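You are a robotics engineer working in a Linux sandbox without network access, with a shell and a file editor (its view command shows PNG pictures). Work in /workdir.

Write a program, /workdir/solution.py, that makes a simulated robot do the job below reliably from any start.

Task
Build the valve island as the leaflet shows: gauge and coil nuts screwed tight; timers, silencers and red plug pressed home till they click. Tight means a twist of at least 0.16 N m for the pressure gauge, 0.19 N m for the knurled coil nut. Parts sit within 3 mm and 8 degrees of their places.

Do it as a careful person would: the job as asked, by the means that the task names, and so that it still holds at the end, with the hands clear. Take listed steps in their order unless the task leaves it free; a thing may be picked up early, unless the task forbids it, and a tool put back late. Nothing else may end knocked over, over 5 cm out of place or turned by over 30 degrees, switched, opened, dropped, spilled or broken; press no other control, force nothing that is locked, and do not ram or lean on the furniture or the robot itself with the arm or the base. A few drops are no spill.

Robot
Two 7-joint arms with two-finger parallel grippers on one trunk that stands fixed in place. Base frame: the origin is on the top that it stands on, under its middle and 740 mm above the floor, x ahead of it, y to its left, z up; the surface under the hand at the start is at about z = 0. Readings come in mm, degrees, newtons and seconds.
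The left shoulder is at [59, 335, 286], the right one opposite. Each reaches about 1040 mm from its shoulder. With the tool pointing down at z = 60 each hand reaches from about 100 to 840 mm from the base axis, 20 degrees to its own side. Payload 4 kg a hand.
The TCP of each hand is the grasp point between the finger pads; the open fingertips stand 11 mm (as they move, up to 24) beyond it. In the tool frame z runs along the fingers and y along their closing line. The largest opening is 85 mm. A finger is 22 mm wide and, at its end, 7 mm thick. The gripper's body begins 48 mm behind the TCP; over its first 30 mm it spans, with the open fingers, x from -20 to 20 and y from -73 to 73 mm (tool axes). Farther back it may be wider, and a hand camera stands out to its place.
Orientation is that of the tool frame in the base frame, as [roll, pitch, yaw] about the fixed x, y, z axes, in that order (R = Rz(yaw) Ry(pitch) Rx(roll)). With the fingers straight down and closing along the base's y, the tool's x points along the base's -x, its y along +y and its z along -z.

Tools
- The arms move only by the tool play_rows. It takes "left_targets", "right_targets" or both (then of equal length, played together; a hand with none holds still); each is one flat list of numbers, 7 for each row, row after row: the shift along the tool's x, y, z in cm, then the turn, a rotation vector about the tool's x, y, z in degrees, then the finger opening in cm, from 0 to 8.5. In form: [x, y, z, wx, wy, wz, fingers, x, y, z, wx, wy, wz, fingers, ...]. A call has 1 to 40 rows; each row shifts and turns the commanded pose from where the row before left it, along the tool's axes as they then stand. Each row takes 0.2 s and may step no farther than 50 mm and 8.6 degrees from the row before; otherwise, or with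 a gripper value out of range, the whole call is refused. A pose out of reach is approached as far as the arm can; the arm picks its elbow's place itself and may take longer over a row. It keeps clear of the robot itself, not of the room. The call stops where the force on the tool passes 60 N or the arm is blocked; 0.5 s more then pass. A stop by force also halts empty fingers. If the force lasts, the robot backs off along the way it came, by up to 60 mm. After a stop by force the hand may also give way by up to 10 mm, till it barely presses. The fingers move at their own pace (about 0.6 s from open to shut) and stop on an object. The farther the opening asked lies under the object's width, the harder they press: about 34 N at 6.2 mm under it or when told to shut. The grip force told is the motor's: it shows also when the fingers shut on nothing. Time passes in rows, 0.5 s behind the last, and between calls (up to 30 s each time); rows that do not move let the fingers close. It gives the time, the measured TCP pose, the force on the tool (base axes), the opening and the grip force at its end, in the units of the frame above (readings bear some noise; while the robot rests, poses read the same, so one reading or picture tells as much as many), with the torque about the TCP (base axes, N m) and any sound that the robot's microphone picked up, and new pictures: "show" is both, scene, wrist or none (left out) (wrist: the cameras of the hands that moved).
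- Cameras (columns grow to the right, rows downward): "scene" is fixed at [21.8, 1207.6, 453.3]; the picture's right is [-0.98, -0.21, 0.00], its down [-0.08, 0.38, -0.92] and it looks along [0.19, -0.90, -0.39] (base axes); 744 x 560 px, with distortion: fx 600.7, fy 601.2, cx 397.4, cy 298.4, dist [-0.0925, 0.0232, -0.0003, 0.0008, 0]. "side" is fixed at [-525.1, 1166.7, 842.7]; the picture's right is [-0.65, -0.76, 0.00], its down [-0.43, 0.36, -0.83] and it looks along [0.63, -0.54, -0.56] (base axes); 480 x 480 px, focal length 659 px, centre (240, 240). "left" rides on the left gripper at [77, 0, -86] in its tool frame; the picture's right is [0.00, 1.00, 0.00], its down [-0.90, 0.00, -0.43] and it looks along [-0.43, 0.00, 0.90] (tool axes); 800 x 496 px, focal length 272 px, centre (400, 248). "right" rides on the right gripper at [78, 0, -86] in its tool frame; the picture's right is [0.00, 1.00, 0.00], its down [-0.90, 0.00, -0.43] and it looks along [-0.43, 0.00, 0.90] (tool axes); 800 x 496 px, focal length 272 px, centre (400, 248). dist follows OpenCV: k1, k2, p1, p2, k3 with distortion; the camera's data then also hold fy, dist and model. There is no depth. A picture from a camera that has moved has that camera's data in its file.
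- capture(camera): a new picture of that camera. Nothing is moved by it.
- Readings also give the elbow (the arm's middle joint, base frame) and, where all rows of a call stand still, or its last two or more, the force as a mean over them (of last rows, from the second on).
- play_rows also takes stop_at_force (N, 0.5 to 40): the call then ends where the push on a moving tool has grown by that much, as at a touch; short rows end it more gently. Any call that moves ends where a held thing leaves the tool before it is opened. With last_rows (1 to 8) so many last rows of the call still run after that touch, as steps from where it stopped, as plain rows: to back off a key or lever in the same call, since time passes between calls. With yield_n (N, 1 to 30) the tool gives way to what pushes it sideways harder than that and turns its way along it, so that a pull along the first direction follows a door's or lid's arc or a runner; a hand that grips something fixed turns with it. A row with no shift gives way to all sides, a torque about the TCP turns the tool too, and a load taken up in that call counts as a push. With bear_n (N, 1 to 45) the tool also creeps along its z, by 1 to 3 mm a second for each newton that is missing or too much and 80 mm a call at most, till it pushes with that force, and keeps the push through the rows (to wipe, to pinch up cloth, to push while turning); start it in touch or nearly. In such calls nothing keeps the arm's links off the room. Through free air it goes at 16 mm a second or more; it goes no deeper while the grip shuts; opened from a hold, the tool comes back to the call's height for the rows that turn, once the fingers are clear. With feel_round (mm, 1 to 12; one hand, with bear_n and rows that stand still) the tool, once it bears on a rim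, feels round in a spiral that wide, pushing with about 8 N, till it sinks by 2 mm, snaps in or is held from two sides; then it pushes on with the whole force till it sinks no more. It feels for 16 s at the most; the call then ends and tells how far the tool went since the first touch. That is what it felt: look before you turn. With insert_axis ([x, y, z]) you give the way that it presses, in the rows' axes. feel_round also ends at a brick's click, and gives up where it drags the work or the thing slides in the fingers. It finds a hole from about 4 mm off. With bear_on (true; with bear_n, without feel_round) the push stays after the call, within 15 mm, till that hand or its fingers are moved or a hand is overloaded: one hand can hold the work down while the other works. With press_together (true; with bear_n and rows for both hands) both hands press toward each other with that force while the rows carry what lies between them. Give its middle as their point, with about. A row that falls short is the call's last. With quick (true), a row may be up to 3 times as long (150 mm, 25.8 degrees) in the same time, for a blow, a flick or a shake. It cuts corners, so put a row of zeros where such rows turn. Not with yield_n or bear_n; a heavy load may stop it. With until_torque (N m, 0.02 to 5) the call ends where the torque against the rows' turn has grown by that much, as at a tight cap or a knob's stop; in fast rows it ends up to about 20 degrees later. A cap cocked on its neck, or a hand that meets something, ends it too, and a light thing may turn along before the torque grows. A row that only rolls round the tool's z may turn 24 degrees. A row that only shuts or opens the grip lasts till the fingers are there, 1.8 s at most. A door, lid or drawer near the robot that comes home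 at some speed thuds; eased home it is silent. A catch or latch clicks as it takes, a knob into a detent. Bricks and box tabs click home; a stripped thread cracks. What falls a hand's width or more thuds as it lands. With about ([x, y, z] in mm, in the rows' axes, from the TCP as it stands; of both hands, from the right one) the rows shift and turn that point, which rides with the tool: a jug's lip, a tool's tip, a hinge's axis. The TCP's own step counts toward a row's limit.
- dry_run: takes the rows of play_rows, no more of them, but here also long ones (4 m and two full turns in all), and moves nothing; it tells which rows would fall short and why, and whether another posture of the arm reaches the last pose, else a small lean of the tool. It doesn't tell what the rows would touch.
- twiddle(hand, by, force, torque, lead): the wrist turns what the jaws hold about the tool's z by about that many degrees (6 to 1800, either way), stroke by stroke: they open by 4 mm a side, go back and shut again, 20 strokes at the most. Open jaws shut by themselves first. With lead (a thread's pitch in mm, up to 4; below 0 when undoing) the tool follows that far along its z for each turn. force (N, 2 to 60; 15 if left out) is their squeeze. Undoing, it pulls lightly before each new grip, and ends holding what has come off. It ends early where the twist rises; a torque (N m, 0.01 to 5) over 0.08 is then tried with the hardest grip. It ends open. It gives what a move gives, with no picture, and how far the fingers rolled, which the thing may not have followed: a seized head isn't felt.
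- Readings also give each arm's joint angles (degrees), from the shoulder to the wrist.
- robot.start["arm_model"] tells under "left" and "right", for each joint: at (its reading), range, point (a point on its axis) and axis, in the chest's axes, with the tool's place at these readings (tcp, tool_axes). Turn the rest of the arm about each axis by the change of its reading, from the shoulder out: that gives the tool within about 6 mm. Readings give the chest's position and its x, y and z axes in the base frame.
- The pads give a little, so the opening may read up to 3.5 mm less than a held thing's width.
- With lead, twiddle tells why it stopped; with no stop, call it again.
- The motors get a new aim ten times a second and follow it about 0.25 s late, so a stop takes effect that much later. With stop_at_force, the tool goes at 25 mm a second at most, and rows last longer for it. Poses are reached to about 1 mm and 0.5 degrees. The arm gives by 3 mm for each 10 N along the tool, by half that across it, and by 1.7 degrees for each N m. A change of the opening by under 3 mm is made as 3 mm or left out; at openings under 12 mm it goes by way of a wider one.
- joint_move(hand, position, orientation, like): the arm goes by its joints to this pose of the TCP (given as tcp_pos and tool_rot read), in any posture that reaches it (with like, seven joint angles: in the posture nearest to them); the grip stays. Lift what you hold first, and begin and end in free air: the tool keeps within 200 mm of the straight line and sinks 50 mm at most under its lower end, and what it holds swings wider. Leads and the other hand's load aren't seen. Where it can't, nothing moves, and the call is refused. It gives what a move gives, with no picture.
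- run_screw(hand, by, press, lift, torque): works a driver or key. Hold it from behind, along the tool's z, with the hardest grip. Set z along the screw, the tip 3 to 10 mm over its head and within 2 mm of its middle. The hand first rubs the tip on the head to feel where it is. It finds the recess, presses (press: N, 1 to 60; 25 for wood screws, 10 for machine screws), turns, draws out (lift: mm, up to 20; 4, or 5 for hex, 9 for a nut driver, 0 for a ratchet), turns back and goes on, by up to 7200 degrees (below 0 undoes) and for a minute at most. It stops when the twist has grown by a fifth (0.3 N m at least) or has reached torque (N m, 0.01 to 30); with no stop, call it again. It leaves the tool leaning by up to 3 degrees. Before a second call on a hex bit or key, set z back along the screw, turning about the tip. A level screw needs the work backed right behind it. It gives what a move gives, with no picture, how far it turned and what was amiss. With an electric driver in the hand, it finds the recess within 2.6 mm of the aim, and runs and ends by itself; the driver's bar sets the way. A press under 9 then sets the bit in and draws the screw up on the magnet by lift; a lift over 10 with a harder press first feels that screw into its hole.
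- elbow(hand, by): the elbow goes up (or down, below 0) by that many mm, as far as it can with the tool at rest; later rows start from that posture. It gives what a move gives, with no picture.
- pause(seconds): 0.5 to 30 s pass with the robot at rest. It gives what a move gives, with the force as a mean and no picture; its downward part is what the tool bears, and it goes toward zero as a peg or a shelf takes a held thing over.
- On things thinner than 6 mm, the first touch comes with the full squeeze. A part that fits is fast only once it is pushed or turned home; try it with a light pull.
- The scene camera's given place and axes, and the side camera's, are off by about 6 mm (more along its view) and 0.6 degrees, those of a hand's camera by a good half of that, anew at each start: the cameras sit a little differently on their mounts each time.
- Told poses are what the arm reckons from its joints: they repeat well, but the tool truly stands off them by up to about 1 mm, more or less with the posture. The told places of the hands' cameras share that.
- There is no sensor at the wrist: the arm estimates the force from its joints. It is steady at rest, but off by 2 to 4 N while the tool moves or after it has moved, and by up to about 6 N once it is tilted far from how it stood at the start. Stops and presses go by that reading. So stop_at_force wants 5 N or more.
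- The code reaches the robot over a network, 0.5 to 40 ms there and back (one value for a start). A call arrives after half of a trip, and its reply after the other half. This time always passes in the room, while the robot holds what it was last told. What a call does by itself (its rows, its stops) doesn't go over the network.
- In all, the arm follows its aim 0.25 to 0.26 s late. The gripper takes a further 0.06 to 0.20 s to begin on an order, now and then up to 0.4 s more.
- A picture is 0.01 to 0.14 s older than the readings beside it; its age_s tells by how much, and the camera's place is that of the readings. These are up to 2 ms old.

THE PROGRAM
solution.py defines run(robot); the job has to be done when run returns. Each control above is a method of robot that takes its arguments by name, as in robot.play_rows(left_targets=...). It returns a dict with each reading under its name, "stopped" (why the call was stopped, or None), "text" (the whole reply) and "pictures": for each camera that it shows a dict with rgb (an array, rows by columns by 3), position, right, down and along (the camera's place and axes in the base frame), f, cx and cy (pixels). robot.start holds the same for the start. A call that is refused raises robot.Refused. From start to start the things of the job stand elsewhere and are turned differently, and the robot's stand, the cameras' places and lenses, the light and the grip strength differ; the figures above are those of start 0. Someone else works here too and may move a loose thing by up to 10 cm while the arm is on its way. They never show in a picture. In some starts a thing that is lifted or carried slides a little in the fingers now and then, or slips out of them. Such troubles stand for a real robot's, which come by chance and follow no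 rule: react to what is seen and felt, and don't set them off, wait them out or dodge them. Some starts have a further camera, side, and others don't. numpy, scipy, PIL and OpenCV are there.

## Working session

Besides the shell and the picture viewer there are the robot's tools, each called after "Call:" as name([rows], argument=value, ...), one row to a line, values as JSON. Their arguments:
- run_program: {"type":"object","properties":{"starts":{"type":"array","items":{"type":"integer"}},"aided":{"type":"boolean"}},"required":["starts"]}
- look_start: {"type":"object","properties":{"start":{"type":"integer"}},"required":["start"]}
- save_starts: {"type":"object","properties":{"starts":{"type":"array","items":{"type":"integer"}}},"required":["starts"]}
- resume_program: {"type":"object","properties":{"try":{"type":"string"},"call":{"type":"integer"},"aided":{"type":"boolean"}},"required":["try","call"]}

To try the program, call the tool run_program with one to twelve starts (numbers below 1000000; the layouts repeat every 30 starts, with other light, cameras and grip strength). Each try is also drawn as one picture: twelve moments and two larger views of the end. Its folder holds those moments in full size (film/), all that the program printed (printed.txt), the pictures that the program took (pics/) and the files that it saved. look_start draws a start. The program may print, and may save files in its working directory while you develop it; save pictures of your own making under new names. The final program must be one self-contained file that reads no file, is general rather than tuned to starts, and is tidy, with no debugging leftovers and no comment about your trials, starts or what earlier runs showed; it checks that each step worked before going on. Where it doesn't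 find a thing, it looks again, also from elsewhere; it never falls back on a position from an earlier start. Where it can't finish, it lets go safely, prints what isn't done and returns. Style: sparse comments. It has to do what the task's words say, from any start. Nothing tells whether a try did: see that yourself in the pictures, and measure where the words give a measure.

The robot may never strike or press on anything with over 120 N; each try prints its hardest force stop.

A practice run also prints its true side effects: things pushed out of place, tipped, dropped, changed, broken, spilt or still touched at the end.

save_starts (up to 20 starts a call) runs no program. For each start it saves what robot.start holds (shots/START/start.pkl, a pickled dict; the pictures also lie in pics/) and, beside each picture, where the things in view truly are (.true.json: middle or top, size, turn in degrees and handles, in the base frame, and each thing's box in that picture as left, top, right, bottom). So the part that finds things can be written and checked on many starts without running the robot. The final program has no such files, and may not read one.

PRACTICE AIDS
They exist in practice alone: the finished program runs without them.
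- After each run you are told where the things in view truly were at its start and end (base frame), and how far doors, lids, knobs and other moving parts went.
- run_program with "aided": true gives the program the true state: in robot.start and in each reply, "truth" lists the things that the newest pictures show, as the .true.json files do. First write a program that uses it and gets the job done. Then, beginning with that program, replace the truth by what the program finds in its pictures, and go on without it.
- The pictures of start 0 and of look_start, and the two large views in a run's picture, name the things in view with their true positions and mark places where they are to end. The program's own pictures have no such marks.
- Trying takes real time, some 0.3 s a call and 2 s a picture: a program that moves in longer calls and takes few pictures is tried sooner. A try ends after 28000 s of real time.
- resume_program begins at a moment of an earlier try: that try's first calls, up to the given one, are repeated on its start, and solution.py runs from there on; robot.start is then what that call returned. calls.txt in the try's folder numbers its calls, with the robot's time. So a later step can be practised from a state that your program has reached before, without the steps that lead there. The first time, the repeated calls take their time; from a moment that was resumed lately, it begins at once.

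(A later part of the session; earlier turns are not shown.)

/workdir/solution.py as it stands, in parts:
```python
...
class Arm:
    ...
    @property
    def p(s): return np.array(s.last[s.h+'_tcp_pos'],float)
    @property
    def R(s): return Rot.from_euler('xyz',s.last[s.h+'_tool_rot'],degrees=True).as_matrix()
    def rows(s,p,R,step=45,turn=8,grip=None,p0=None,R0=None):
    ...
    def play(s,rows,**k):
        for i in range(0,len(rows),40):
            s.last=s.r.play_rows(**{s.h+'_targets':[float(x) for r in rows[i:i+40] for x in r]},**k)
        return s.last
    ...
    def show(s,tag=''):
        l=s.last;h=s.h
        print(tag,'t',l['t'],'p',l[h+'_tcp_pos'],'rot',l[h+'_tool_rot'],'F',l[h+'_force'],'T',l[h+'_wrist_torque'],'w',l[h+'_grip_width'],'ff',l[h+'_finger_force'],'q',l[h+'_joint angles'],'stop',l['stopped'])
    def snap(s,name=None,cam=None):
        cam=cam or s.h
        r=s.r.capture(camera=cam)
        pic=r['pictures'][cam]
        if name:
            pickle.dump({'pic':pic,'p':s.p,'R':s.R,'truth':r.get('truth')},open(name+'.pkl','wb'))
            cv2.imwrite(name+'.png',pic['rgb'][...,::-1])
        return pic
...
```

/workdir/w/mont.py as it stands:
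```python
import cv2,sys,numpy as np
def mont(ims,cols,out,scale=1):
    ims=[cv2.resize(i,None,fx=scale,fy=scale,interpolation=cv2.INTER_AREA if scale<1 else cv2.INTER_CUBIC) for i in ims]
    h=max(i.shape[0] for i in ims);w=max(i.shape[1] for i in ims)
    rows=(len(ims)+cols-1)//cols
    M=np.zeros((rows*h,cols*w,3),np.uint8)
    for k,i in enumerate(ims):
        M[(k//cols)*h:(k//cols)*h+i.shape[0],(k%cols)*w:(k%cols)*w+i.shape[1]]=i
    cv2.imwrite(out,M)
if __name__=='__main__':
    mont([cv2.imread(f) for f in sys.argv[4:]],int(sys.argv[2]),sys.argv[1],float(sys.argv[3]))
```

View /workdir/w/a.png

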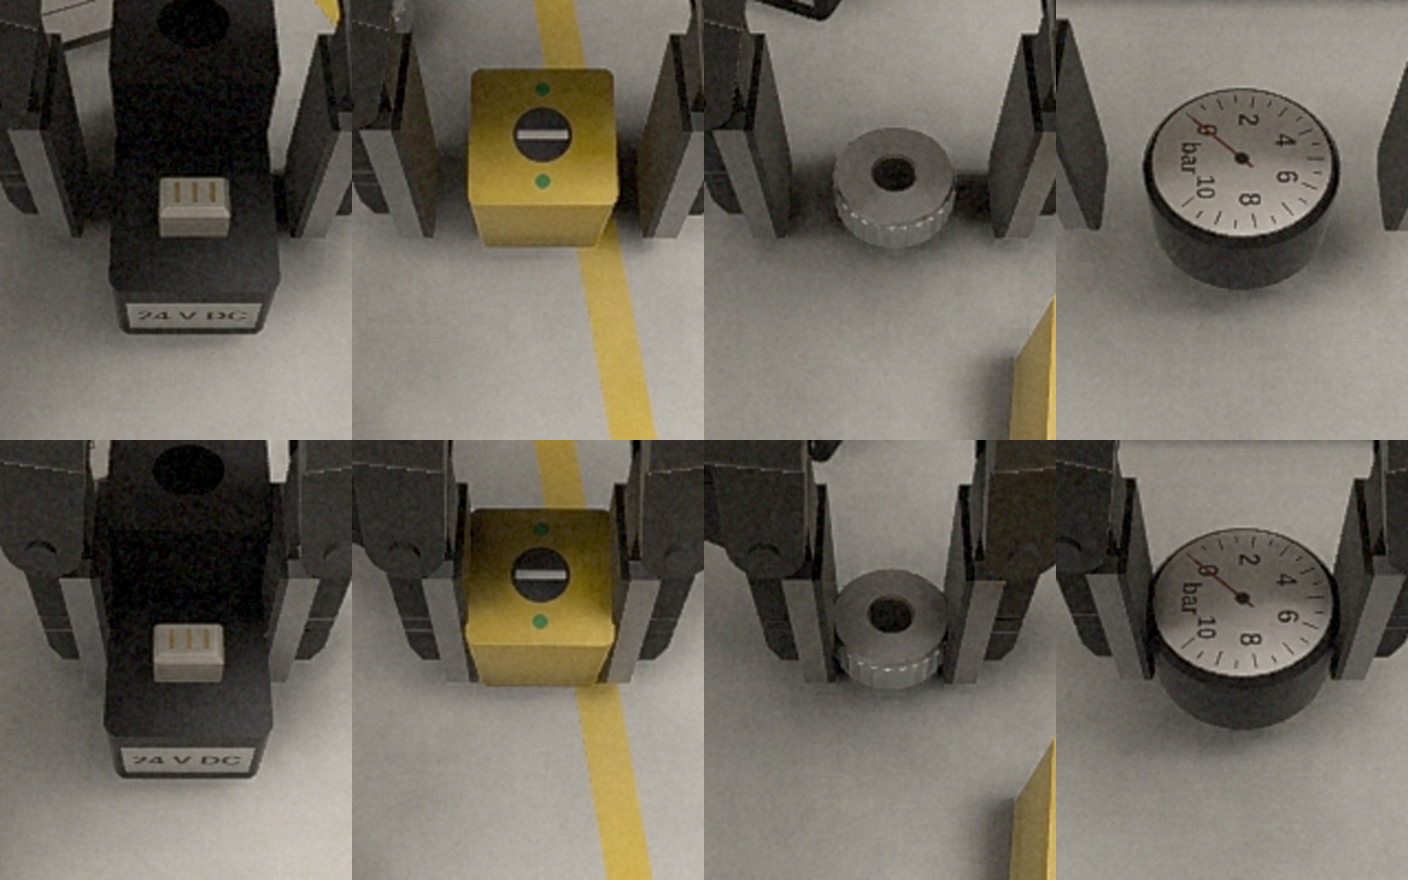

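```bash
cd /workdir; mkdir -p src
cat > src/10_geom.py <<'E'
import numpy as np
import cv2
from scipy import ndimage
from scipy.spatial.transform import Rotation

X, Y, Z = np.eye(3)
DOWN = np.diag([-1.0, 1.0, -1.0])


def rot(axis, degrees):
    return Rotation.from_rotvec(np.multiply.outer(degrees, axis), degrees=True).as_matrix()


def rotvec(R):
    return Rotation.from_matrix(R).as_rotvec(degrees=True)


def unit(v):
    return v / np.maximum(np.linalg.norm(v, axis=-1, keepdims=True), 1e-9)


def frame(R=None, p=(0, 0, 0)):
    R = np.eye(3) if R is None else np.asarray(R, float)
    p = np.asarray(p, float)
    T = np.zeros(np.broadcast_shapes(R.shape[:-2], p.shape[:-1]) + (4, 4))
    T[..., :3, :3], T[..., :3, 3], T[..., 3, 3] = R, p, 1
    return T


def inv(T):
    Rt = np.swapaxes(T[..., :3, :3], -1, -2)
    return frame(Rt, -np.einsum("...ij,...j->...i", Rt, T[..., :3, 3]))


def apply(T, points):
    return np.asarray(points, float) @ T[:3, :3].T + T[:3, 3]


def shifted(T, d):
    return frame(T[..., :3, :3], T[..., :3, 3] + d)


def turned(T, axis, degrees, about):
    R = rot(axis, degrees)
    return frame(R, about - R @ about) @ T


def between(a, b):
    """The shortest rotation that takes direction a to direction b."""
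    return Rotation.align_vectors([b], [a])[0].as_matrix()


def angle(a, b):
    return np.degrees(np.arccos(np.clip(np.sum(unit(a) * unit(b), -1), -1, 1)))


def wrap(degrees):
    return (degrees + 180) % 360 - 180


def line(A, B, step=45.0, turn=8.0):
    """Poses from A (left out) to B along a straight line."""
    w = rotvec(A[:3, :3].T @ B[:3, :3])
    d = B[:3, 3] - A[:3, 3]
    n = int(max(1, np.ceil(np.linalg.norm(d) / step), np.ceil(np.linalg.norm(w) / turn)))
    s = np.arange(1, n + 1) / n
    return list(frame(A[:3, :3] @ rot(w, s), A[:3, 3] + np.outer(s, d)))
E
cat > lib1.py <<'E'
import pickle
class Arm:
    def __init__(s,robot,hand):
        s.robot=robot;s.hand=hand;s.last=robot.start;s.opening=85.
        m=robot.start['arm_model'][hand];P=np.array(m['point'])
        s.shoulder=np.array([P[0,0],P[0,1],robot.start['chest position'][2]])
        s.L=(420.8,314.3,309.5);s.sign=1 if hand=='left' else -1
        s.aim=s.pose
    @property
    def pose(s): return frame(Rotation.from_euler('xyz',s.last[s.hand+'_tool_rot'],degrees=True).as_matrix(),s.last[s.hand+'_tcp_pos'])
    def ik(s,T):
        L1,L2,L3=s.L
        v=T[...,:3,3]-L3*T[...,:3,2]-s.shoulder
        d=np.linalg.norm(v,axis=-1)
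        q4=np.arccos(np.clip((d*d-L1*L1-L2*L2)/(2*L1*L2),-1,1))
        q1=np.degrees(np.arctan2(v[...,1],v[...,0]))
        q2=np.degrees(np.arctan2(np.hypot(v[...,0],v[...,1]),v[...,2])-np.arctan2(L2*np.sin(q4),L1+L2*np.cos(q4)))
        q4=np.degrees(q4)
        M=np.swapaxes(rot(Z,q1)@rot(Y,q2+q4),-1,-2)@T[...,:3,:3]@rot(Z,180)
        return np.stack([q1,q2,q4,*np.degrees([np.arctan2(M[...,1,2],M[...,0,2]),np.arccos(np.clip(M[...,2,2],-1,1)),np.arctan2(M[...,2,1],-M[...,2,0])])],-1)
    def fk(s,q):
        L1,L2,L3=s.L
        A=rot(Z,q[...,0])@rot(Y,q[...,1]);B=A@rot(Y,q[...,2]);R=B@rot(Z,q[...,3])@rot(Y,q[...,4])@rot(Z,q[...,5]+180)
        return frame(R,s.shoulder+L1*A[...,2]+L2*B[...,2]+L3*R[...,2])
    def rows(s,poses,start=None):
        out=[];A=s.aim if start is None else start
        for B in poses:
            D=inv(A)@B;A=B
            out+= [*(D[:3,3]/10),*rotvec(D[:3,:3]),s.opening/10]
        return [float(x) for x in out]
    def play(s,poses,**k):
        for i in range(0,len(poses),40):
            s.last=s.robot.play_rows(**{s.hand+'_targets':s.rows(poses[i:i+40])},**k)
            s.aim=poses[i:i+40][-1]
            if s.last['stopped'] or np.linalg.norm(s.aim[:3,3]-s.pose[:3,3])>4: s.aim=s.pose;break
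        return s.last
    def go(s,T,step=45,turn=8,**k): return s.play(line(s.aim,T,step,turn),**k)
    def swing(s,T,mul=1,**k):
        qa,qb=s.ik(s.aim),s.ik(T)
        f=s.fk(qa+np.linspace(0,1,121)[:,None]*(qb-qa))
        c=np.maximum(np.linalg.norm(np.diff(f[:,:3,3],axis=0),axis=1)/45,np.linalg.norm(rotvec(np.swapaxes(f[:-1,:3,:3],1,2)@f[1:,:3,:3]),axis=1)/8).cumsum()/mul
        n=int(np.ceil(c[-1]))
        u=np.interp(np.arange(1,n+1)/n*c[-1],np.r_[0,c],np.linspace(0,1,121))
        return s.play(list(s.fk(qa+u[:,None]*(qb-qa))),**k)
    def still(s,n=1,grip=None,**k):
        if grip is not None: s.opening=grip
        return s.play([s.aim]*n,**k)
    def show(s,tag=''):
        l=s.last;h=s.hand;E=s.pose[:3,3]-s.aim[:3,3]
        print(tag,'t',l['t'],'p',l[h+'_tcp_pos'],'err',E.round(1).tolist(),rotvec(s.pose[:3,:3]@s.aim[:3,:3].T).round(1).tolist(),'F',l[h+'_force'],'T',l[h+'_wrist_torque'],'w',l[h+'_grip_width'],'q',np.round(l[h+'_joint angles']).astype(int).tolist(),l['stopped'] or '')
    def snap(s,name):
        r=s.robot.capture(camera=s.hand);pic=r['pictures'][s.hand]
        pickle.dump({'pic':pic,'tool':s.pose,'hand':s.hand,'width':s.last[s.hand+'_grip_width'],'truth':r.get('truth')},open(name+'.pkl','wb'))
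        return pic
    def view(s,target,az,tilt,dist):
        """camera looks at target from azimuth az (where the camera stands), tool leaning by tilt"""
        R=rot(Z,az+180)@rot(Y,tilt)@DOWN
        d=R@unit(np.array([-.2,0,1.]))
        return frame(R,np.array(target,float)-dist*d-R@[77,0,-86])
E
cat > exp3.py <<'E'
MAN={}
for ss,c in (((0,12,15),(207,511)),((2,7,9,10,11,14,16,18,20,21,24,26,29),(257,561)),((27,),(157,561)),((1,4,6,13,17,28),(207,211)),((3,5,8,19,25),(257,161)),((22,),(257,211))):
    for k in ss: MAN[k]=c
def run(robot):
    import os,time
    t0=time.time()
    st=int(os.getcwd().split('start')[-1]);m=np.array([*MAN[st%30],0.])
    a=Arm(robot,'left');b=Arm(robot,'right')
    if m[1]<350: a,b=b,a
    b.go(shifted(b.aim,[0,0,380-b.aim[2,3]]))
    b.swing(b.fk(np.array([b.sign*75,-5,110,0,75,b.ik(b.aim)[5]])));b.show('park')
    a.go(shifted(a.aim,[0,0,380-a.aim[2,3]]))
    def face(p,da): return np.degrees(np.arctan2(p[1]-a.shoulder[1],p[0]-a.shoulder[0]))+da
    n=0
    for off,da,tilt,dist in [((80,0),-40,-10,440),((150,-150),0,-10,370),((150,150),-40,-10,370),((-70,150),-40,0,370),((-70,-170),40,0,370),((0,0),-90,0,220),((0,0),0,-15,190),((0,0),90,0,220)]:
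        p=m+[*off,0 if dist>300 else 30]
        T=a.view(p,face(p,da),tilt,dist);print(a.ik(T).round())
        a.swing(T);a.show('v%d'%n);a.snap('v%d'%n);n+=1
    a.still(1);a.show('still');a.still(2);a.show('still')
    for d in ([.3,0,0],[.3,0,0],[.5,0,0],[0,1,0],[0,0,-2],[-5,0,0],[0,20,0]):
        a.go(shifted(a.aim,d));a.show(str(d))
    print('real',time.time()-t0)
E
cat src/10_geom.py lib1.py exp3.py > solution.py
```

```text
(no output)
```

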